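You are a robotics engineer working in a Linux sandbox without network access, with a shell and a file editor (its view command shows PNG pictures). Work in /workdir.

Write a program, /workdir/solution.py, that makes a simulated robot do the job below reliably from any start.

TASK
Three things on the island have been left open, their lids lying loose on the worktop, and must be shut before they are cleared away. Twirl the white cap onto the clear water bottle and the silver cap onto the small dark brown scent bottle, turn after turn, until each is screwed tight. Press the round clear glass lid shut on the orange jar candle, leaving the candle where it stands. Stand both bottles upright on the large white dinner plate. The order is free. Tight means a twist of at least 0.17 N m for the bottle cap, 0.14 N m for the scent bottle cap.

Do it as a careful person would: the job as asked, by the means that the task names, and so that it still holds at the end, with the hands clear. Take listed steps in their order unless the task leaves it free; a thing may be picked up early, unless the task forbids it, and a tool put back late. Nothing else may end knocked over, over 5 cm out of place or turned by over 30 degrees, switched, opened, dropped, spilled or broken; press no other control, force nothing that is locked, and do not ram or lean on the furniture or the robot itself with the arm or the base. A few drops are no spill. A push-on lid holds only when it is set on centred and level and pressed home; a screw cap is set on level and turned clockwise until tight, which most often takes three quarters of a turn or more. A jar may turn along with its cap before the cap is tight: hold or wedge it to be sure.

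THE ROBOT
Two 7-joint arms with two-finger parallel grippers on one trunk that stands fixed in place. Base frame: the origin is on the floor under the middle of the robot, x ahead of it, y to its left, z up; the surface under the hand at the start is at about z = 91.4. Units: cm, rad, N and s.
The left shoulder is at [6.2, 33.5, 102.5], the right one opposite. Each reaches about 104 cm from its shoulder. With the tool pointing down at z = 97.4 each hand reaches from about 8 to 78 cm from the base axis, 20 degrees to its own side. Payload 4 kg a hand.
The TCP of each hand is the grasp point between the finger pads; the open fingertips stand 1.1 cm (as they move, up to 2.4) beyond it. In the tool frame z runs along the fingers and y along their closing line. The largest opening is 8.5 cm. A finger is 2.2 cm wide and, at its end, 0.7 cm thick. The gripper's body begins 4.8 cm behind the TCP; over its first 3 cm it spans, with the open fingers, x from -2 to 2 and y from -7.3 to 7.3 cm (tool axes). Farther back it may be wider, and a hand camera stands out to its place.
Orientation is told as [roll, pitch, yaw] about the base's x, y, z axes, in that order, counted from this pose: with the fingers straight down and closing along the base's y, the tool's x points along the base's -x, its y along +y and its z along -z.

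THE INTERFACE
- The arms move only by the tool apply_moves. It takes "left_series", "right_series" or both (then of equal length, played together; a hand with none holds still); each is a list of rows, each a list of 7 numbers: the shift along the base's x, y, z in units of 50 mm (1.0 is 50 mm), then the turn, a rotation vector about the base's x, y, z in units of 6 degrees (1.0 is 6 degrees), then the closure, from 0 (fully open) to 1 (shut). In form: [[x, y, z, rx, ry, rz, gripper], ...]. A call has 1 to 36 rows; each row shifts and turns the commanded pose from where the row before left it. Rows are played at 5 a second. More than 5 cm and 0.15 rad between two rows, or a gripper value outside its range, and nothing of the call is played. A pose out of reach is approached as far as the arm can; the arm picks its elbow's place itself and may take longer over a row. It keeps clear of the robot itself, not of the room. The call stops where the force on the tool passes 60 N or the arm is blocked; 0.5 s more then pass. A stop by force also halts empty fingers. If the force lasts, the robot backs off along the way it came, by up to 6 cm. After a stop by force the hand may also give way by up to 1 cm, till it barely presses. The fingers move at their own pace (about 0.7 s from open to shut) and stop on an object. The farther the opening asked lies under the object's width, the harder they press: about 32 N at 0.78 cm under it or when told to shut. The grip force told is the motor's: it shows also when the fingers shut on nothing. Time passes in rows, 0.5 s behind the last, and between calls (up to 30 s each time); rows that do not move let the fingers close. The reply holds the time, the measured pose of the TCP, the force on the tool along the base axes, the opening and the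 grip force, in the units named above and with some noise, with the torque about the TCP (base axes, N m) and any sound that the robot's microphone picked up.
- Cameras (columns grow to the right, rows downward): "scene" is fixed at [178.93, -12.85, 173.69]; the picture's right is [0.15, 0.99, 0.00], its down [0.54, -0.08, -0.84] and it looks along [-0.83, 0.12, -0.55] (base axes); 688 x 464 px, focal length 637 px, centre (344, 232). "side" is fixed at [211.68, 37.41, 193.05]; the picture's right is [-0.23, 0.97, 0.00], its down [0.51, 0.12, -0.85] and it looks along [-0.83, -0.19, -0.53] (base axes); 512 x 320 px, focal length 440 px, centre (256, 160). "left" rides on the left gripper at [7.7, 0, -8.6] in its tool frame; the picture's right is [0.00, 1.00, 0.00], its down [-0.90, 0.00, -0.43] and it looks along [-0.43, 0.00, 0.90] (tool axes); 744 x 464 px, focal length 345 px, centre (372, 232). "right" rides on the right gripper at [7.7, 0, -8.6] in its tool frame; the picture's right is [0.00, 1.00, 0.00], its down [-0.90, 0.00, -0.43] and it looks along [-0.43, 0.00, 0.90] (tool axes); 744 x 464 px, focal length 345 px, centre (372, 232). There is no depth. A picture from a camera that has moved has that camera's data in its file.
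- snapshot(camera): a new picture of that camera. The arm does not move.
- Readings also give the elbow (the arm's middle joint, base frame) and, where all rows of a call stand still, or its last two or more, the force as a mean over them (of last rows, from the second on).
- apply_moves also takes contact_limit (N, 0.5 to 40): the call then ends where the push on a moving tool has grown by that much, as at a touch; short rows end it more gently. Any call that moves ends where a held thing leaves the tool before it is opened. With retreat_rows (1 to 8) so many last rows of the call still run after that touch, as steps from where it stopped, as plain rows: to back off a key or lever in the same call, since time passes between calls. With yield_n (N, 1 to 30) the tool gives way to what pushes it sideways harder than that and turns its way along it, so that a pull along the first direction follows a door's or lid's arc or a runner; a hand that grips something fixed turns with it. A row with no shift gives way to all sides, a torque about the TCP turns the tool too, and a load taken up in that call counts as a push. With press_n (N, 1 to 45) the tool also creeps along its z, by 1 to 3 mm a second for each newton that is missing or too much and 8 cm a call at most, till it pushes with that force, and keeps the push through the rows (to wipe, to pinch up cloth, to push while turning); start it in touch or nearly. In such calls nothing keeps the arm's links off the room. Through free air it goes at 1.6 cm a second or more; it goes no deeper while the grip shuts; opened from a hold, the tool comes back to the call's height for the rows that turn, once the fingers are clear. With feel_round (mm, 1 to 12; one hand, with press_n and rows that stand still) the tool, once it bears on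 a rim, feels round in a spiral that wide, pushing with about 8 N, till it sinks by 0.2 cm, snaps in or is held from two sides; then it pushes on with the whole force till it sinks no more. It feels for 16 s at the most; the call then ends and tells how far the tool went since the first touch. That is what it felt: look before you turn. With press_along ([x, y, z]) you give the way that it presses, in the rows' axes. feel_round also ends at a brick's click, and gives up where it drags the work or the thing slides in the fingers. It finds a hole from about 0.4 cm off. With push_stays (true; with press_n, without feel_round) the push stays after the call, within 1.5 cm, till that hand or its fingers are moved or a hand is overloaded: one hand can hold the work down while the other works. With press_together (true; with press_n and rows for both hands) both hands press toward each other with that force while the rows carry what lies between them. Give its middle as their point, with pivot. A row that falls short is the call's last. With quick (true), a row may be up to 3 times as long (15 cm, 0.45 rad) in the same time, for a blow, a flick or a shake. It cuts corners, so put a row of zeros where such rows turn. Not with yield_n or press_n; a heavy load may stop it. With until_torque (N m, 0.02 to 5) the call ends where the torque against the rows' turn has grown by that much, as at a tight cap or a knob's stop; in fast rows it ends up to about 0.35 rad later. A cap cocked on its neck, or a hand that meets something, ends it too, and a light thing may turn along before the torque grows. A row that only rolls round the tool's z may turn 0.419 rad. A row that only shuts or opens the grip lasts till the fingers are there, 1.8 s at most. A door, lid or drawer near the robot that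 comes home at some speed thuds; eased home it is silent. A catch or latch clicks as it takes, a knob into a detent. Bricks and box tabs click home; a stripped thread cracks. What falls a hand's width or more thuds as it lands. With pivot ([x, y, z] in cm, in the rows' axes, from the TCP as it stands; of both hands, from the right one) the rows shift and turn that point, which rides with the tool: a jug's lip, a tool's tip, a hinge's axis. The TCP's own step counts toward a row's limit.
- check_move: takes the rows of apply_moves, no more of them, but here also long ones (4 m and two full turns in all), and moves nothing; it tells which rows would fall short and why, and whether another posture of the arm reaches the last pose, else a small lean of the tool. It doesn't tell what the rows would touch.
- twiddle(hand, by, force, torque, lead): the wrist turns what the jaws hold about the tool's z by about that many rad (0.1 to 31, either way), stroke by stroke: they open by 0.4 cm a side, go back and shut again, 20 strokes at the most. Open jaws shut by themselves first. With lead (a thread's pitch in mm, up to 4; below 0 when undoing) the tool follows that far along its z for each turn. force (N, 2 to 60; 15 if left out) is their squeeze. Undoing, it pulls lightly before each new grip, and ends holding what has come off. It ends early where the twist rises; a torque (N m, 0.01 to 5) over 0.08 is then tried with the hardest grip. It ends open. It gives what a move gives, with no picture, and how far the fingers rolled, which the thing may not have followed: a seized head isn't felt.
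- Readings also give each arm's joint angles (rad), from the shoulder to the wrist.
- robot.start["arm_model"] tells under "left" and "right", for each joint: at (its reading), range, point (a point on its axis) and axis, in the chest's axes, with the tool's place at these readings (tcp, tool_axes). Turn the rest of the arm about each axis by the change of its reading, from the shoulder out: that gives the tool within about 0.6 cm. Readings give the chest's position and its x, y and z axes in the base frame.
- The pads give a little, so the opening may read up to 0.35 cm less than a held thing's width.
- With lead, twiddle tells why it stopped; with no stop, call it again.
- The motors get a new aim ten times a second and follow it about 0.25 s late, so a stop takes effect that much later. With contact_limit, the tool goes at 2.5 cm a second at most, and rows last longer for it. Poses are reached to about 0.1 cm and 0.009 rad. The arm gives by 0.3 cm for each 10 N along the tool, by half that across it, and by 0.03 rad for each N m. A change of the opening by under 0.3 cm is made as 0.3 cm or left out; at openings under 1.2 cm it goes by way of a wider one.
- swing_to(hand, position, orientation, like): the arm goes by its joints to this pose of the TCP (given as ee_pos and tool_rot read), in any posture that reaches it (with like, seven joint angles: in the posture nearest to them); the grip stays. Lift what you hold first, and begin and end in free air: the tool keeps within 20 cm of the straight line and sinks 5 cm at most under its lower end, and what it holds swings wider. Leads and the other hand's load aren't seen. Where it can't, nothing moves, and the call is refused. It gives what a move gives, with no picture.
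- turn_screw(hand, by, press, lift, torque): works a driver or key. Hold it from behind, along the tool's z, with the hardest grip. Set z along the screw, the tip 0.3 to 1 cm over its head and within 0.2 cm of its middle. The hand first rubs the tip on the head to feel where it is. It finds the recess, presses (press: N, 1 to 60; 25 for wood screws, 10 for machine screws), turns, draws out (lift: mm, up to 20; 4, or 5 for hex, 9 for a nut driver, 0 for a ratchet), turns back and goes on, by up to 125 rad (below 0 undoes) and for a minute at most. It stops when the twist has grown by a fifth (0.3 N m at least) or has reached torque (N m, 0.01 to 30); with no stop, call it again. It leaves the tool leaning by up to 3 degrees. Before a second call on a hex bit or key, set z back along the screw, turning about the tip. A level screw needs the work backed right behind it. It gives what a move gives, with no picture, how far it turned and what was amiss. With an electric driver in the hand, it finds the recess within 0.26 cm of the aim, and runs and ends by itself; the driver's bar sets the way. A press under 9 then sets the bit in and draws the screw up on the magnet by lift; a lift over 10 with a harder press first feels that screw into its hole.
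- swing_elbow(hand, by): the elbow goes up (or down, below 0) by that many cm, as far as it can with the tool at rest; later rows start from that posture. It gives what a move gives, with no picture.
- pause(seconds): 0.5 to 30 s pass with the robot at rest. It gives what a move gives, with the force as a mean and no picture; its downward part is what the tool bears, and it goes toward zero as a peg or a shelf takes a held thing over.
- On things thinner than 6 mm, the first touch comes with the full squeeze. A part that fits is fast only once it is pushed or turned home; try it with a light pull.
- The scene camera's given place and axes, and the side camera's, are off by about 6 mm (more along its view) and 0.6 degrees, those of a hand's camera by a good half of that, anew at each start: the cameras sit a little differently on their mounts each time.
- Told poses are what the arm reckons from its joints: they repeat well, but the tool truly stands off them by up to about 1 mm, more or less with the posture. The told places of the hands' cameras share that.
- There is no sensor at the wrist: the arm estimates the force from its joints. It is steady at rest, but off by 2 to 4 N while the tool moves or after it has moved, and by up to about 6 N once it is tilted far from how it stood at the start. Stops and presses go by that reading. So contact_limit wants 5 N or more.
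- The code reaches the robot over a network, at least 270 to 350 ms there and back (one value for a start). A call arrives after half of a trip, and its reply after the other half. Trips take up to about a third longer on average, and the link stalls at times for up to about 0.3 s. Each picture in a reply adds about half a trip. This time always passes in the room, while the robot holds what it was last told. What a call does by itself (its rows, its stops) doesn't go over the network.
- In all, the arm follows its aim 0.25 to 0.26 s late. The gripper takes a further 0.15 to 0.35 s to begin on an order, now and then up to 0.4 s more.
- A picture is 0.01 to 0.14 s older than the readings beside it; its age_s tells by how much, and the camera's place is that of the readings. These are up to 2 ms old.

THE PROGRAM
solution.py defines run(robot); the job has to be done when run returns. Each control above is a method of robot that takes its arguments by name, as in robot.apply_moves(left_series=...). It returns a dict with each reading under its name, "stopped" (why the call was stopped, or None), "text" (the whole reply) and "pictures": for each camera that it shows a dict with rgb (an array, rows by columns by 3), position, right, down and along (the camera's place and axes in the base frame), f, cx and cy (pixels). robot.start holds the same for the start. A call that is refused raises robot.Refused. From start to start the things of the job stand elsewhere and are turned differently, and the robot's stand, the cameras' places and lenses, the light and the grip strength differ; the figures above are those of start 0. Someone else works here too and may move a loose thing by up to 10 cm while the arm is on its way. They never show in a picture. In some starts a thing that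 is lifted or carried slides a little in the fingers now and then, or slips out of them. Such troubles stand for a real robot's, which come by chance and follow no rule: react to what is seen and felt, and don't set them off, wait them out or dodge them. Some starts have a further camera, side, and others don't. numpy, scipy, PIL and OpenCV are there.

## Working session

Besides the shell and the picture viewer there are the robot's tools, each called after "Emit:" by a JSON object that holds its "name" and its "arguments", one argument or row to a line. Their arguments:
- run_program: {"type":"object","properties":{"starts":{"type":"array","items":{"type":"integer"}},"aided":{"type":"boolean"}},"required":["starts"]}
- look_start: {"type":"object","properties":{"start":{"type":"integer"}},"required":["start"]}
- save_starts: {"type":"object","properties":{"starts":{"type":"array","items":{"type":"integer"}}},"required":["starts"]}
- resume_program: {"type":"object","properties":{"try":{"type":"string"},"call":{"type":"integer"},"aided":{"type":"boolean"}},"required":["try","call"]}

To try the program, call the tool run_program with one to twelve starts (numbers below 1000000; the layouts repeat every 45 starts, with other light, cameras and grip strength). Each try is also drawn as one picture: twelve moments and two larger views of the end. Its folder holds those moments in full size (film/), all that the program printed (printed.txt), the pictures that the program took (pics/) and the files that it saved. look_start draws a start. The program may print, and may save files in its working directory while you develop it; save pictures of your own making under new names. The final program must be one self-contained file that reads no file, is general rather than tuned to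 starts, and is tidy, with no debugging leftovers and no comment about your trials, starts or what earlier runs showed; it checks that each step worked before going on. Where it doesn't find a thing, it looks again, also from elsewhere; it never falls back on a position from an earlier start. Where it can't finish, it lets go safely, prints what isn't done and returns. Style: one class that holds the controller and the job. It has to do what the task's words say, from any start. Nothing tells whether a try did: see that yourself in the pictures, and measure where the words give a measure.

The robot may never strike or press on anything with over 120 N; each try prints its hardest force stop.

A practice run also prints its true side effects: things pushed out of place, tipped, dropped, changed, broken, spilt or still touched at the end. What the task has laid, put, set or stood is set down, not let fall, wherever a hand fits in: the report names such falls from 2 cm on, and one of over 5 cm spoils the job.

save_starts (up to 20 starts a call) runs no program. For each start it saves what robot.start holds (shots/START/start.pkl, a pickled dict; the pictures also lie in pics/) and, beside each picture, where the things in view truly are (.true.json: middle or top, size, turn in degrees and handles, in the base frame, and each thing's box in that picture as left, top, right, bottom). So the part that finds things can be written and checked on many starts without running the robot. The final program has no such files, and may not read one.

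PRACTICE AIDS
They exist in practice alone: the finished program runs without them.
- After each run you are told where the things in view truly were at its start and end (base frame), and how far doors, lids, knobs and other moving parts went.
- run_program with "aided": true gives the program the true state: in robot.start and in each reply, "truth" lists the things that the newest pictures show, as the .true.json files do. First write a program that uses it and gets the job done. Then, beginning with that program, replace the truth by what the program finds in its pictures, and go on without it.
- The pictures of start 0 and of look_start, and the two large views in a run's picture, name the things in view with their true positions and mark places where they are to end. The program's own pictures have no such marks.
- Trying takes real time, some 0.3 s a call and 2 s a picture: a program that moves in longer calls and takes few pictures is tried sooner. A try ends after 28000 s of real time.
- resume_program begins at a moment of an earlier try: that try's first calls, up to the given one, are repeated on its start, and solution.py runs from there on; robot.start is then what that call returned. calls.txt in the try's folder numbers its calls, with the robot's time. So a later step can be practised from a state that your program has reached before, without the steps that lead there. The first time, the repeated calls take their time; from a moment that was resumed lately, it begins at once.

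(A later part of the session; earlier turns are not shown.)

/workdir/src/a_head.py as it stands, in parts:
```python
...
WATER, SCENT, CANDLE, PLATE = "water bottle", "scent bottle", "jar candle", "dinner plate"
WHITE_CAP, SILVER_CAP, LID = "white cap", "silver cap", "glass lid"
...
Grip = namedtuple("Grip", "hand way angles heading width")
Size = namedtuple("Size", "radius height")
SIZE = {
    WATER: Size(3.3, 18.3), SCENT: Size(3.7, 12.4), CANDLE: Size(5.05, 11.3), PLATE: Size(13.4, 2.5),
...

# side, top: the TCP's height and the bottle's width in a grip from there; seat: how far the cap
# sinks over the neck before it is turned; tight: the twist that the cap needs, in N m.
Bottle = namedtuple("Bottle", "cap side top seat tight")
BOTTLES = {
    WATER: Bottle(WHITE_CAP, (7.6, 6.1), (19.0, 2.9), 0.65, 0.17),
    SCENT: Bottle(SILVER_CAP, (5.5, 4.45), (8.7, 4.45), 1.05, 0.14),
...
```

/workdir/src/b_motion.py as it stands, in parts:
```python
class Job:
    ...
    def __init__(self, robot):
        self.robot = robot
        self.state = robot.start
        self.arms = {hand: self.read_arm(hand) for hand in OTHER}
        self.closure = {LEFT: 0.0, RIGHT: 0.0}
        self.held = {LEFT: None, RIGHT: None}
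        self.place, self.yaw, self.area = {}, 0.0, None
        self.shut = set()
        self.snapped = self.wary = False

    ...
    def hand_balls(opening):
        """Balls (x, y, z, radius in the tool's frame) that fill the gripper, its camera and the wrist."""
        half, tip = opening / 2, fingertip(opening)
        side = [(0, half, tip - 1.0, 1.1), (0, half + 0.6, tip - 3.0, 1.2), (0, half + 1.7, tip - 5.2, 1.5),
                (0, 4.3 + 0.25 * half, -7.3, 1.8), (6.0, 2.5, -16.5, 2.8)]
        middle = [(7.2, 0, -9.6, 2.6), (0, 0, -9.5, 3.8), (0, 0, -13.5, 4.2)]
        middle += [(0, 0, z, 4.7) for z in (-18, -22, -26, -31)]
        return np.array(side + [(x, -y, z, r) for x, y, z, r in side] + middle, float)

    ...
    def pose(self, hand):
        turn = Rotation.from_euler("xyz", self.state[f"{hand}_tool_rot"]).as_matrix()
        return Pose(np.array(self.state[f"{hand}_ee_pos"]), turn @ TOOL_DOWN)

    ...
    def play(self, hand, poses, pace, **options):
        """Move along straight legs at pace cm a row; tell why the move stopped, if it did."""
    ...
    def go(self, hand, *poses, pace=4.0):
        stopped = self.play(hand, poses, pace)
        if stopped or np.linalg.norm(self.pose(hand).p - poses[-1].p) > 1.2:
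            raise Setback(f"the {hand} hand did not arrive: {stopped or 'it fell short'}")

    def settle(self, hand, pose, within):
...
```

```bash
cd /workdir; cat src/e_job.py; cat src/aid.py
```

```text
    # ---------------------------------------------------------------- taking and setting down

    def holds(self, hand, width):
        return abs(self.opening(hand) - width) < 0.5 and self.state[f"{hand}_finger_force"] > 6

    def check_hold(self, hand):
        """Follow the held thing's place, and make sure that the fingers still have it."""
        name, width, offset = self.held[hand]
        now = self.pose(hand)
        self.place[name] = now.p + now.R @ offset
        if not self.holds(hand, width):
            raise Setback(f"the {hand} hand does not hold the {name} as it should")

    def shut_on(self, hand, name, width):
        self.set_jaws(hand, width - 0.8)
        now = self.pose(hand)
        self.held[hand] = name, width, (self.place[name] - now.p) @ now.R
        self.check_hold(hand)

    def take(self, name, grip):
        """Come to a thing, looking on the way, and shut the jaws on it."""
        hand, (above, ready, planned) = grip.hand, grip.way
        self.fly(hand, above)
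        self.set_jaws(hand, self.gape(name, grip.width))
        self.watch(hand)
        self.go(hand, ready)
        foot = self.confirm(hand, name)
        turn = wrap(self.yaw - grip.heading, np.pi / 2) if name == SCENT else 0.0
        pose = self.grip_pose(name, foot, spin(turn * UP) @ planned.R)
        self.go(hand, shifted(pose, ready.p - planned.p), shifted(pose, 0.1 * UP), pace=1.5)
        self.settle(hand, pose, 0.12)
        self.shut_on(hand, name, grip.width)

    def present_grip(self, hand):
        now = self.pose(hand)
        heading = heading_of(np.cross(UP, now.R[:, 1]))
        return Grip(hand, [now], self.angles(hand), heading, self.held[hand][1])

    def deliver(self, hand, way, goal):
        """Carry the held thing along these legs, set it down under their end, and leave it."""
        name, _, offset = self.held[hand]
        start = self.pose(hand)
        way = legs([start, *way], 2.0, 0.1)
        reach = SIZE[PLATE].radius + SIZE[name].radius + 1.5
        near = [apart(pose.p, self.place[PLATE]) < reach and pose.p[2] > way[-1].p[2] - 1 for pose in way]
        stop = near.index(True) if apart(goal.p, self.place[PLATE]) < 8 else 0
        for part in filter(None, (way[:stop], way[stop:])):
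            before = self.pose(hand)
            try:
                self.go(hand, *part, pace=2.2)
            finally:
                self.yaw += turn_between(before.R, self.pose(hand).R)[2] * (name == SCENT)
            self.check_hold(hand)
            self.watch(hand)
            slide = self.slide(hand, name)
            if slide > 1.0 and part[-1] is not way[-1]:
                raise Setback(f"the {name} has slid in the fingers")
        if self.pose(hand).p[2] > goal.p[2] + slide + 3:
            self.go(hand, shifted(goal, (slide + 2.5) * UP), pace=1.0)
        if not self.lower(hand, self.pose(hand).p[2] - goal.p[2] + 0.8, 0.3):
            raise Setback(f"the {name} found nothing to stand on")
        self.place[name] = goal.p + goal.R @ offset
        self.let_go(hand)

    def let_go(self, hand):
        """Open the fingers round a thing that stands by itself, and draw them back from it."""
        name, width, _ = self.held[hand]
        self.set_jaws(hand, self.gape(name, width))
        self.held[hand] = None
        now = self.pose(hand)
        found = self.plan_approach(hand, name, now, width, 0.0)
        self.go(hand, found[0][1] if found else shifted(now, -4 * now.R[:, 2]), pace=1.2)
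        self.note(hand, name)
        self.rise(hand)

    def move(self, name, grip, way, goal):
        self.park(OTHER[grip.hand])
        self.take(name, grip)
        self.deliver(grip.hand, way, goal)

    # ---------------------------------------------------------------- the bottles

    def set_cap_on(self, hand, name):
        """Bring the held cap down over the neck of the held bottle; tell where the hand met the neck."""
        seat = BOTTLES[name].seat
        watch = self.pose(hand)
        for _ in range(3):
            self.check_hold(hand)
            neck, offset = self.find_neck(hand, name)
            on = Pose(neck - watch.R @ offset, watch.R)
            self.go(hand, shifted(on, 1.5 * UP), shifted(on, 0.5 * UP), pace=1.0)
            self.settle(hand, shifted(on, 0.5 * UP), 0.08)
            self.note(hand, BOTTLES[name].cap, name)
            self.lower(hand, 0.5 + seat + 0.5)
            print("sunk", (on.p - self.pose(hand).p).round(2))
            if on.p[2] - self.pose(hand).p[2] < seat - 0.3:
                self.stand_still(hand, 3, press_n=8, feel_round=4)
                print("sunk", (on.p - self.pose(hand).p).round(2))
            self.note(hand, BOTTLES[name].cap, name)
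            if abs(on.p[2] - self.pose(hand).p[2] - seat) < 0.3:
                return on
            self.go(hand, shifted(on, 1.5 * UP), watch, pace=1.0)
        raise Setback(f"the {BOTTLES[name].cap} does not go over the neck")

    def twirl(self, hand, name, on):
        """Turn the cap until it is tight; one that binds at once is cocked, and is turned off again."""
        cap, _, _, seat, tight = BOTTLES[name]
        for _ in range(2):
            reply = self.call("twiddle", hand=hand, by=12.0, force=15, torque=tight + 0.15, lead=THREAD_LEAD_MM)
            if reply["stopped"]:
                break
        self.closure[hand] = 1 - self.opening(hand) / FULL_OPENING
        self.note(hand, cap, name)
        print("screwed", (on.p - self.pose(hand).p).round(2), reply["text"][-200:])
        if "torque asked" not in (reply["stopped"] or ""):
            raise Setback(f"the {cap} did not come tight")
        self.held[hand] = None
        self.shut.add(name)
        del self.place[cap]
        self.go(hand, shifted(self.pose(hand), 4 * UP), pace=1.5)

    def cap_bottle(self, name, hold):
        holder, capper = hold.hand, OTHER[hold.hand]
        self.park(capper)
        self.take(name, hold)
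        self.note(holder, name)
        plan = self.plan_fetch(capper, name, self.body(holder, self.angles(holder), hold.width))
        if not plan:
            raise Setback(f"the {capper} hand cannot bring the {BOTTLES[name].cap}")
        self.take(BOTTLES[name].cap, plan[0])
        self.go(capper, *plan[1], pace=2.5)
        self.twirl(capper, name, self.set_cap_on(capper, name))
        self.park(capper)
        self.check_hold(holder)
        plan = self.plan_plating(name, [self.present_grip(holder)])
        if plan:
            self.deliver(holder, *plan[1:])
        else:
            self.let_go(holder)

    def shut_a_bottle(self, names):
        """Cap one of these bottles, or first make that possible by moving the bottle or its cap."""
        for name in names:
            hold = self.plan_capping(name)
            if hold:
                return self.cap_bottle(name, hold)
            plan = self.plan_shift(name, lambda: self.plan_capping(name))
            if plan:
                return self.move(name, *plan)
        for name in names:
            cap = BOTTLES[name].cap
            plan = self.plan_move(cap, [(foot, None) for foot in self.free_spots(cap, 10.0)[1:7]])
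            if plan:
                return self.move(cap, *plan)
        raise Setback(f"the hands find no way to cap the {names[0]}")

    def plate_bottle(self, name):
        """Take a shut bottle to the plate, or to a place from which it can be taken there."""
        plan = self.plan_plating(name) or self.plan_shift(name, lambda: self.plan_plating(name))
        if not plan:
            raise Setback(f"no hand can bring the {name} to the plate")
        self.move(name, *plan)

    # ---------------------------------------------------------------- the candle

    def set_lid_on(self):
        for hand in self.nearest_first(LID):
            plan = self.plan_lid(hand)
            if plan:
                break
        else:
            raise Setback("no hand can bring the lid to the candle")
        heading, roll, way = plan
        self.park(OTHER[hand])
        self.inspect(hand, CANDLE)
        self.inspect(hand, LID)
        ready = self.scoop_legs(self.place[LID], heading, roll)[0]
        self.fly(hand, self.aloft(hand, ready))
        self.set_jaws(hand, SCOOP_OPENING)
        self.watch(hand)
        self.go(hand, ready)
        _, before, under, tipped = self.scoop_legs(self.confirm(hand, LID), heading, roll)
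        self.go(hand, shifted(before, 0.2 * UP), pace=1.0)
        self.settle(hand, before, 0.1)
        self.go(hand, under, tipped, pace=0.4)
        self.set_jaws(hand, 0.0)
        level_grip = self.lid_pose(np.zeros(3), heading, roll)
        self.held[hand] = LID, RIM_THICKNESS, -level_grip.p @ level_grip.R
        self.check_hold(hand)
        self.note(hand, LID)
        self.go(hand, way[0], pace=0.7)
        self.go(hand, *way[1:], pace=2.2)
        self.check_hold(hand)
        self.watch(hand)
        mouth = self.confirm(hand, CANDLE) + SIZE[CANDLE].height * UP
        R = way[-1].R
        on = Pose(mouth - R @ self.lid_in_hand(hand), R)
        self.settle(hand, shifted(on, 0.7 * UP), 0.08)
        self.note(hand, LID, CANDLE)
        self.lower(hand, 1.8)
        print("lid sunk", (on.p - self.pose(hand).p).round(2))
        self.note(hand, LID, CANDLE)
        on = shifted(self.pose(hand), 0.3 * UP)
        self.snapped = False
        self.closure[hand] = 1 - 1.7 / FULL_OPENING
        self.go(hand, on)
        self.held[hand] = None
        self.place[LID] = mouth - PLUG_HEIGHT * UP
        out = shifted(on, -3.0 * R[:, 2])
        self.go(hand, out, pace=0.3)
        self.note(hand, LID, CANDLE)
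        self.go(hand, shifted(out, 6 * UP))

    def press_lid(self):
        for hand in self.nearest_first(CANDLE):
            way = self.plan_press(hand)
            if way:
                break
        else:
            raise Setback("no hand reaches the lid on the candle")
        self.park(OTHER[hand])
        self.fly(hand, way[0])
        self.set_jaws(hand, FULL_OPENING)
        self.watch(hand)
        self.go(hand, way[1])
        self.note(hand, LID, CANDLE)
        self.set_jaws(hand, 0.0)
        self.go(hand, shifted(way[2], 1.5 * UP), pace=1.5)
        self.lower(hand, 2.2)
        print("touch", (self.pose(hand).p - way[2].p).round(2), self.snapped)
        for force in (14, 20, 26):
            self.stand_still(hand, 6, press_n=force, press_along=[0, 0, -1])
            if self.snapped:
                self.shut.add(CANDLE)
                break
        self.go(hand, way[1], pace=1.5)
        self.note(hand, LID, CANDLE)
        if CANDLE not in self.shut:
            raise Setback("the lid did not snap home")

    # ---------------------------------------------------------------- the job

    def put_down(self, hand):
        """Stand the held thing on the nearest free place."""
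        name, width, offset = self.held[hand]
        now = self.pose(hand)
        self.place[name] = now.p + now.R @ offset
        if not self.holds(hand, width) or self.place[name][2] < WORKTOP + 0.4:
            self.place[name][2] = WORKTOP
            return self.let_go(hand)
        if name == LID:
            raise Setback("LID PUT DOWN")
        plan = self.plan_move(name, [(foot, None) for foot in self.free_spots(name, 2.0)[:8]], [self.present_grip(hand)])
        if not plan:
            raise Setback(f"there is no place for the {name}")
        return self.deliver(hand, *plan[1:])

    def clear_hands(self):
        for hand in sorted(OTHER, key=lambda hand: -self.pose(hand).p[2]):
            if self.held[hand]:
                self.put_down(hand)
            now = self.pose(hand)
            if now.p[2] < FLIGHT_Z - 8:
                self.play(hand, [shifted(now, -3 * now.R[:, 2])], 1.5)
            self.rise(hand)

    def left_to_do(self):
        return ([f"the {name} is not shut" for name in (WATER, SCENT, CANDLE) if name not in self.shut]
                + [f"the {name} is not on the plate" for name in BOTTLES if not self.on_plate(name)])

    def next_step(self):
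        """Do one step of what is left."""
        waiting = [name for name in BOTTLES if name in self.shut and not self.on_plate(name)]
        opened = [name for name in BOTTLES if name not in self.shut]
        if waiting:
            self.plate_bottle(waiting[0])
        elif opened:
            self.shut_a_bottle(opened)
        elif apart(self.place[LID], self.place[CANDLE]) > 3:
            self.set_lid_on()
        else:
            self.press_lid()

    def run(self):
        self.survey()
        setbacks = 0
        for _ in range(24):
            if not self.left_to_do() or setbacks > 4:
                break
            try:
                self.next_step()
            except Setback as setback:
                print("Setback:", setback)
                setbacks += 1
                self.clear_hands()
                self.survey()
        for hand in OTHER:
            self.rise(hand)
        print("; ".join(self.left_to_do()) or "The job is done.")
import pickle, time
TRUE = {"water bottle": WATER, "room scent bottle": SCENT, "jar candle": CANDLE, "dinner plate": PLATE,
        "bottle cap": WHITE_CAP, "scent bottle cap": SILVER_CAP, "candle lid": LID}


class Logged(Job):
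    count = 0

    def call(self, control, **arguments):
        t = time.time()
        try:
            r = super().call(control, **arguments)
        except Setback as e:
            print("   REFUSED", control, e); raise
        hand = arguments.get("hand") or next(k for k in arguments if "series" in k).split("_")[0]
        extra = [x for x in r["text"].split("\n") if not x.startswith(("left_", "right_", "chest", "clock", "left joints", "right joints"))]
        opts = {k: v for k, v in arguments.items() if "series" not in k and k not in ("hand", "position", "orientation", "like")}
        self.count += 1
        print("  #%d t=%.0f %s %s %s p=%s w=%.2f gf=%.0f F=%s Tz=%.2f q=%s %s (%.0fs)" % (
            self.count, r["clock"], control, hand[0], opts or "", r[hand + "_ee_pos"], r[hand + "_opening"], r[hand + "_finger_force"],
            r[hand + "_ft_force"], r[hand + "_ft_torque"][2], np.round(r[hand + "_joint angles"], 1).tolist(),
            "; ".join(extra).replace("; the commanded pose now lies on the row's line, as far along as the tool got", "").replace("the force on the tool changed by as much as was asked", "touch"), time.time() - t))
        return r

    def shot(self, camera, tag):
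        r = self.robot.snapshot(camera=camera)
        self.count += 1
        pic = r["pictures"][camera]
        truth = {TRUE[t["name"]]: t for t in r.get("truth", []) if t["name"] in TRUE}
        state = {k: v for k, v in self.state.items() if k not in ("pictures", "truth", "arm_model", "text")}
        small = dict(pic, rgb=cv2.imencode(".png", pic["rgb"])[1])
        pickle.dump({"pic": small, "truth": truth, "state": state, "camera": camera, "tag": tag, "held": dict(self.held), "place": dict(self.place), "shut": set(self.shut)},
                    open("s_%03d_%s_%s.pkl" % (self.count, camera, tag.replace(" ", "-")), "wb"))
        return pic, truth


def true_foot(t):
    return np.array([*t["centre"][:2], t["foot_top_z"][0]])


class Aided(Logged):
    def take_truth(self, truth):
        moved = []
        for name, t in truth.items():
            if name in [h[0] for h in self.held.values() if h] or any(BOTTLES[b].cap == name for b in self.shut if b in BOTTLES):
                continue
            foot = true_foot(t)
            if name in self.place and (apart(foot, self.place[name]) > 0.7 or t["tilt"] > 5):
                print("MOVED", name, self.place[name].round(1), foot, "tilt", t["tilt"], "t", self.state["clock"])
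                if apart(foot, self.place[name]) > 1.5:
                    moved.append(name)
            if t["tilt"] > 30:
                raise RuntimeError("toppled " + name)
            self.place[name] = foot
            if name == SCENT:
                self.yaw = np.radians(t["yaw"])
        return moved

    def survey(self):
        first = self.area is None
        if first:
            self.rng = np.random.default_rng(int(abs(self.robot.start["pictures"]["scene"]["position"][0]) * 100))
            self.take_truth({TRUE[t["name"]]: t for t in self.robot.start["truth"] if t["name"] in TRUE})
            pickle.dump({c: dict(p, rgb=cv2.imencode(".png", p["rgb"])[1]) for c, p in self.robot.start["pictures"].items()}, open("start_pics.pkl", "wb"))
            pickle.dump({k: v for k, v in self.robot.start.items() if k != "pictures"}, open("start_state.pkl", "wb"))
        for hand in OTHER:
            side = np.sign(self.arms[hand]["shoulder"][1])
            for i, (x, y, z, heading, pitch) in enumerate([(42, 18, 134, -14, 62), (68, 12, 131, -14, 45)]):
                pose = Pose(np.array([x, side * y, z], float), frame(side * np.radians(heading), np.radians(pitch)))
                self.fly(hand, pose)
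                self.set_jaws(hand, FULL_OPENING)
                self.take_truth(self.shot(hand, "survey")[1])
            if hand == LEFT:
                self.park(hand)
        for camera in ("scene", "side"):
            if camera in self.robot.start["pictures"]:
                self.take_truth(self.shot(camera, "survey")[1])
        if first:
            self.area = Delaunay([p[:2] for p in self.place.values()] + [self.robot.start[h + "_ee_pos"][:2] for h in OTHER])
        print({k: v.round(1).tolist() for k, v in self.place.items()})

    def watch(self, hand):
        moved = self.take_truth(self.shot(hand, "watch")[1]) + self.take_truth(self.shot("scene", "watch")[1])
        if moved:
            raise Setback(f"{moved} has moved")

    def confirm(self, hand, name):
        moved = self.take_truth(self.shot(hand, "confirm " + name)[1])
        if moved:
            raise Setback(f"{moved} has moved")
        return self.place[name]

    def inspect(self, hand, name):
        target = self.place[name] + SIZE[name].height * UP
        bearing = self.bearing(hand, target)
        for pitch in np.radians((55, 40, 25, 10)):
            R = frame(bearing, pitch)
            pose = Pose(target - R @ [-3.0, 0, 14.0], R)
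            pose = shifted(pose, max(FLIGHT_Z - 3 - pose.p[2], 0) * UP)
            if self.posture(hand, pose) is not None:
                self.fly(hand, pose)
                self.set_jaws(hand, FULL_OPENING)
                return self.confirm(hand, name)

    def note(self, hand, *names):
        truth = self.shot(hand, "note " + names[0])[1]
        pose = self.pose(hand)
        for name in names:
            if name in truth:
                t = truth[name]
                print("   true", name, t["centre"], "yaw", t["yaw"], "tilt", t["tilt"], t["foot_top_z"], "in tool", ((np.array(t["centre"]) - pose.p) @ pose.R).round(2).tolist())
        self.truth = truth

    def slide(self, hand, name):
        self.note(hand, name)
        if name not in self.truth:
            return 0.0
        slide = self.place[name][2] - true_foot(self.truth[name])[2]
        if abs(slide) > 0.4 or self.truth[name]["tilt"] > 3:
            print("SLIDE", name, round(slide, 2), self.truth[name]["tilt"])
        return slide if name in BOTTLES and name in self.shut else 0.0

    tried = ()

    def find_neck(self, hand, name):
        cap = BOTTLES[name].cap
        self.note(hand, name, cap)
        pose = self.pose(hand)
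        miss = level(self.rng.uniform(0, 7)) * self.rng.uniform(0.12, 0.35) * (name not in self.tried)
        self.tried += (name,)
        print("MISS", miss.round(2))
        return miss + true_foot(self.truth[name]) * [1, 1, 0] + (WORKTOP + SIZE[name].height) * UP, (true_foot(self.truth[cap]) - pose.p) @ pose.R

    def lid_in_hand(self, hand):
        self.note(hand, LID)
        pose = self.pose(hand)
        miss = level(self.rng.uniform(0, 7)) * self.rng.uniform(0.2, 0.55)
        print("MISS", (miss @ pose.R).round(2))
        return (np.array(self.truth[LID]["centre"]) + miss - 1.07 * UP - pose.p) @ pose.R


def run(robot):
    job = Aided(robot)
    try:
        job.run()
    except (Setback, RuntimeError) as e:
        print("GAVE UP", e)
        for c in ("scene", LEFT, RIGHT):
            print({k: (t["centre"], t["tilt"]) for k, t in job.shot(c, "setback")[1].items()})
    print(" " * 3000 + "end")
```

```bash
cd /workdir; python - <<'EOF'
import re
p='src/a_head.py'; h=open(p).read()
h=h.replace("WATER: Bottle(WHITE_CAP, (7.6, 6.1),","WATER: Bottle(WHITE_CAP, (6.7, 5.75),")
h=h.replace('''Size = namedtuple("Size", "radius height")
''','''Shot = namedtuple("Shot", "camera picture tool opening")
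View = namedtuple("View", "place axes focal centre edges")
Match = namedtuple("Match", "score foot yaw")
Size = namedtuple("Size", "radius height")
''')
h=h.replace('''
# side, top: the TCP's''','''
# What the things look like: convex solids, each given by rings of (height, radius).
SOLIDS = {
    WATER: [[(0.1, 2.6), (1.2, 3.25), (12.6, 3.25), (13.6, 3.05), (15.0, 2.55), (16.0, 2.0), (16.8, 1.3)],
            [(8.9, 3.25)], [(12.5, 3.25)], [(18.3, 1.3)]],
    SCENT: [[(0.0, 3.25), (0.7, 3.55), (8.8, 3.55), (9.9, 2.95), (10.7, 1.9)], [(10.7, 0.98), (12.6, 0.95)]],
    CANDLE: [[(0.0, 4.6), (0.6, 5.05), (9.0, 4.95), (11.3, 4.5)], [(2.95, 4.65)], [(11.3, 4.47)]],
    PLATE: [[(2.55, 13.45)], [(0.7, 7.65)]],
    WHITE_CAP: [[(0.0, 1.58), (1.2, 1.58)], [(1.24, 1.54)]],
    SILVER_CAP: [[(0.0, 1.35), (1.55, 1.35)], [(1.63, 1.3)]],
    LID: [[(1.3, 5.03), (2.05, 5.04)], [(1.9, 2.94)]],
}
SCENT_ASPECT, SCENT_SQUARENESS = 0.62, 3.3
# The agreement with a picture's edges that the outline of a thing in plain sight has.
CLARITY = {WATER: 0.26, SCENT: 0.4, CANDLE: 0.38, PLATE: 0.38, WHITE_CAP: 0.4, SILVER_CAP: 0.36, LID: 0.33}
# Where a hand looks from, at first and when something is missing: x, y to its own side, z, heading, pitch.
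LOOKOUTS = ([(42, 18, 134, -14, 62), (68, 12, 131, -14, 45)],
            [(34, 8, 128, -40, 72), (52, 30, 129, 10, 55), (62, -8, 129, -35, 48), (82, 18, 127, -10, 32)])

# side, top: the TCP's''')
open(p,'w').write(h)
p='src/b_motion.py'; b=open(p).read()
b=b.replace('''        self.shut = set()
''','''        self.mount, self.shut = {}, set()
''')
b=b.replace('''        middle = [(7.2, 0, -9.6, 2.6), (0, 0, -9.5, 3.8), (0, 0, -13.5, 4.2)]
        middle += [(0, 0, z, 4.7) for z in (-18, -22, -26, -31)]
''','''        middle = [(7.2, 0, -9.6, 2.6), (0, 0, -9.5, 3.8), (-3.2, 0, -11.2, 2.6), (0, 0, -13.5, 4.2),
                  (0, 0, -18, 4.7), (0, 0, -22, 4.7), (0, 0, -26, 5.2), (0, 0, -31.5, 7.4)]
''')
b=b.replace('''        stopped = self.play(hand, poses, pace)
        if stopped or np''','''        stopped = self.play(hand, poses, pace)
        if not stopped and 0.8 < np.linalg.norm(self.pose(hand).p - poses[-1].p) < 4.0:
            stopped = self.play(hand, poses[-1:], 1.0)
        if stopped or np''')
open(p,'w').write(b)
EOF
cat tools/mock.py; cat tools/mockall.sh; cat dev/data.py; cat tools/pr.sh; cat tools/summ.py; cat tools/track.py; cat tools/show.py
```

```text
import sys,pickle,json,glob,time,io,contextlib
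src=''.join(open('src/'+f).read() for f in sys.argv[1].split(','))
exec(src)
TRUE = {"water bottle": WATER, "room scent bottle": SCENT, "jar candle": CANDLE, "dinner plate": PLATE,
        "bottle cap": WHITE_CAP, "scent bottle cap": SILVER_CAP, "candle lid": LID}
class Rb:
    class Refused(Exception): pass
    def __init__(s,st): s.start=st
def layout(s):
    T={}
    for f in glob.glob(f'shots/{s}/pics/*.true.json'):
        for t in json.load(open(f))['things']: T[TRUE[t['name']]]=t
    P={k:np.array([*t['centre'][:2],WORKTOP]) for k,t in T.items()}
    if WHITE_CAP not in P: P[WHITE_CAP]=P[SILVER_CAP]-[0,40,0]
    lids=json.load(open('tools/lids.json')) if glob.glob('tools/lids.json') else {}
    y=float(np.clip(round(P[WHITE_CAP][1]/5)*5,-40,-20)); P[LID]=np.array([*lids.get(str(s%45),(70 if all(apart((70,y),q)>SIZE[k].radius+6.5 for k,q in P.items()) else 80,y)),WORKTOP],float)
    return P,np.radians(T[SCENT]['yaw'])
class Mock(Job):
    def setq(s,h,q):
        p=s.forward(h,q)[0]
        s.state[h+'_joint angles']=q; s.state[h+'_ee_pos']=p.p
        s.state[h+'_tool_rot']=Rotation.from_matrix(p.R@TOOL_DOWN@spin([1e-6,1e-6,0])).as_euler('xyz')
    def call(s,control,**k):
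        s.state=dict(s.state,stopped=None,text='heard: snap'); s.snapped=True
        if control=='swing_to':
            h=k['hand']; goal=Pose(np.array(k['position']),Rotation.from_euler('xyz',k['orientation']).as_matrix()@TOOL_DOWN)
            q=s.follow(h,np.array(k['like']),goal)[0]
            if q is None: q=np.array(k['like'])
            low=min(s.forward(h,x)[0].p[2] for x in np.linspace(s.angles(h),q,20))
            if low<FLIGHT_Z-5: s.log.append('dip%.0f'%low)
            s.setq(h,q); s.swings=getattr(s,'swings',0)+1
        elif control=='twiddle': s.state['stopped']='torque asked'
        else:
            h=LEFT if 'left_series' in k else RIGHT
            p=s.pose(h); q=s.angles(h); rows=k[h+'_series']
            if 'contact_limit' in k: rows=rows[:max(1,len(rows)-3 if len(rows)<14 else 10)]; s.state['stopped']='force'
            for r in rows:
                p=Pose(p.p+np.array(r[:3])*5,spin(np.radians(np.array(r[3:6])*6))@p.R)
                s.real=True; q2=s.follow(h,q,p)[0]; s.real=False
                if q2 is None: s.log.append('LIMIT %s %s'%(h,q.round(1))); q2=s.posture(h,p); q2=q if q2 is None else q2
                q=q2
            s.setq(h,q); s.state[h+'_opening']=(1-r[6])*FULL_OPENING+0.6*(s.held[h] is not None); s.state[h+'_finger_force']=20
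        return s.state
    real=False
    def within_range(s,h,q):
        if not s.real: return super().within_range(h,q)
        lo,hi=s.arms[h]['range'].T; return bool(np.all((q>lo+.02)&(q<hi-.02)) and q[3]>0.25)
    def holds(s,*a): return True
    def survey(s):
        if s.area is not None: raise Stop
        s.area=Delaunay([p[:2] for p in s.place.values()]+[s.robot.start[h+'_ee_pos'][:2] for h in OTHER])
    def confirm(s,h,n): return s.place[n]
    def inspect(s,h,n): pass
    def watch(s,h): pass
    def slide(s,h,n): return 0.0
    def note(s,*a): pass
    def lower(s,h,by,pace=0.2):
        s.play(h,[shifted(s.pose(h),-(by-0.5-0.3*(pace>0.2))*UP)],1.0); return True
    def find_neck(s,h,n): return s.place[n]+SIZE[n].height*UP,np.array([0,0,2.57])
    def lid_in_hand(s,h): return s.held[h][2]
    def take(s,n,g):
        s.log.append('%s:%s(%.0f,w%.0f%s)'%(g.hand[0],n[:2],np.degrees(wrap(g.heading-s.bearing(g.hand,s.place[n]))),g.width,'' if g.way[-1].R[2,2]>-.7 else ',top') if n in BOTTLES else 'c'); super().take(n,g)
    def deliver(s,h,way,goal):
        s.log.append('>(%.0f,%.0f)h%.0f'%(*way[-1].p[:2],way[0].p[2]-s.pose(h).p[2])); super().deliver(h,way,goal)
    def set_lid_on(s): s.log.append('lid'); super().set_lid_on()
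    def clear_hands(s): s.log.append('FAIL '+str(sys.exc_info()[1])); raise Stop
class Stop(Exception): pass
import signal,traceback
def _to(*a): raise TimeoutError
signal.signal(signal.SIGALRM,_to)
rng=np.random.default_rng(int(sys.argv[5]) if len(sys.argv)>5 else 0)
for s in range(int(sys.argv[2]),int(sys.argv[3])):
    st=pickle.load(open(f'shots/{s}/start.pkl','rb'))
    j=Mock(Rb(st)); j.place,j.yaw=layout(s); j.log=[]
    if len(sys.argv)>4 and float(sys.argv[4])>0:
        for _ in range(100):
            n=rng.choice(list(j.place)); p=j.place[n]+float(sys.argv[4])*level(rng.uniform(0,6.3))
            if n in (CANDLE,PLATE) and apart(p,(0,0))>apart(j.place[n],(0,0)): continue
            if p[0]>22 and all(apart(p,q)>SIZE[n].radius+SIZE[m].radius+1 for m,q in j.place.items() if m!=n): j.place[n]=p; j.log.append('[%s %s]'%(n,p[:2].round())); break
    t=time.time(); signal.alarm(90)
    try:
        with contextlib.redirect_stdout(io.StringIO()): j.run()
    except TimeoutError: j.log.append('TIMEOUT '+' '.join(f.name for f in traceback.extract_tb(sys.exc_info()[2]) if f.name.startswith(('plan','free','bring','plate'))))
    except Stop: pass
    if j.left_to_do(): j.log.append('NOTDONE')
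    print(s,'%.1fs'%(time.time()-t),'sw%d'%getattr(j,'swings',0),' '.join(j.log)[:300],flush=True)
#!/bin/bash
F=a_head.py,b_motion.py,d_plan.py,e_job.py
(timeout 560 python3 tools/mock.py $F 0 22 $1 $2 > /tmp/m1.txt 2>&1 &  timeout 560 python3 tools/mock.py $F 22 45 $1 $2 > /tmp/m2.txt 2>&1; wait); cat /tmp/m1.txt /tmp/m2.txt
import sys, glob, pickle, cv2, numpy as np
def pic(p):
    p = dict(p); p["rgb"] = cv2.imdecode(p["rgb"], 1); return p
def ld(f):
    d = pickle.load(open(f, "rb")); d["pic"] = pic(d["pic"]); d["file"] = f; return d
def start(run):
    s = pickle.load(open(f"runs/{run}/start_state.pkl", "rb"))
    s["pictures"] = {c: pic(p) for c, p in pickle.load(open(f"runs/{run}/start_pics.pkl", "rb")).items()}
    return s
def shots(run, pat="*"):
    return [ld(f) for f in sorted(glob.glob(f"runs/{run}/s_*{pat}*.pkl"))]
RUNS = sorted(p.split("/")[1] for p in glob.glob("runs/*/start_pics.pkl"))
#!/bin/bash
grep -v "^>> snap" $1/printed.txt | sed -e "s/'size'[^]]*],//g" -e 's/pics \[\] stopped None//' -e 's/; the commanded pose now lies.*got//'| cut -c1-${2:-330}
import json,pickle,glob,os
import numpy as np
names=["water bottle","bottle cap","room scent bottle","scent bottle cap","jar candle","dinner plate"]
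alln=set()
for s in range(60):
    T={}
    for f in glob.glob(f'shots/{s}/pics/*.true.json'):
        for t in json.load(open(f))['things']:
            T[t['name']]=t; alln.add(t['name'])
    d=pickle.load(open(f'shots/{s}/start.pkl','rb'))
    print(s,' | '.join((f"{T[n]['centre'][0]:5.1f},{T[n]['centre'][1]:5.1f},{T[n]['yaw']:4.0f}" if n in T else '      none      ') for n in names), T['water bottle']['foot_top_z'], list(d['pictures'].keys())[3:], d['left_ee_pos'], d['pictures']['scene']['position'])
print(alln)
import sys, glob, pickle
run, name = sys.argv[1], sys.argv[2]
for f in sorted(glob.glob(f"runs/{run}/s_*.pkl")):
    d = pickle.load(open(f, "rb"))
    t = d["truth"].get(name)
    if t: print(f.split("/")[-1], d["state"]["clock"], t["centre"], t["yaw"], t["tilt"])
import sys,pickle,cv2,numpy as np
# usage: show.py cols scale pkl...
n=int(sys.argv[1]); sc=float(sys.argv[2]); ims=[]
for f in sys.argv[3:]:
    d=pickle.load(open(f,'rb')); im=cv2.imdecode(d['pic']['rgb'],1)[:,:,::-1]
    im=cv2.resize(np.ascontiguousarray(im),(int(744*sc),int(464*sc)),interpolation=cv2.INTER_AREA)
    cv2.putText(im,'/'.join(f.split('/')[-2:]),(4,14),0,0.45,(0,255,255),1); ims.append(im)
while len(ims)%n: ims.append(ims[0]*0)
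cv2.imwrite('view/a.png',np.vstack([np.hstack(ims[i:i+n]) for i in range(0,len(ims),n)]))
```

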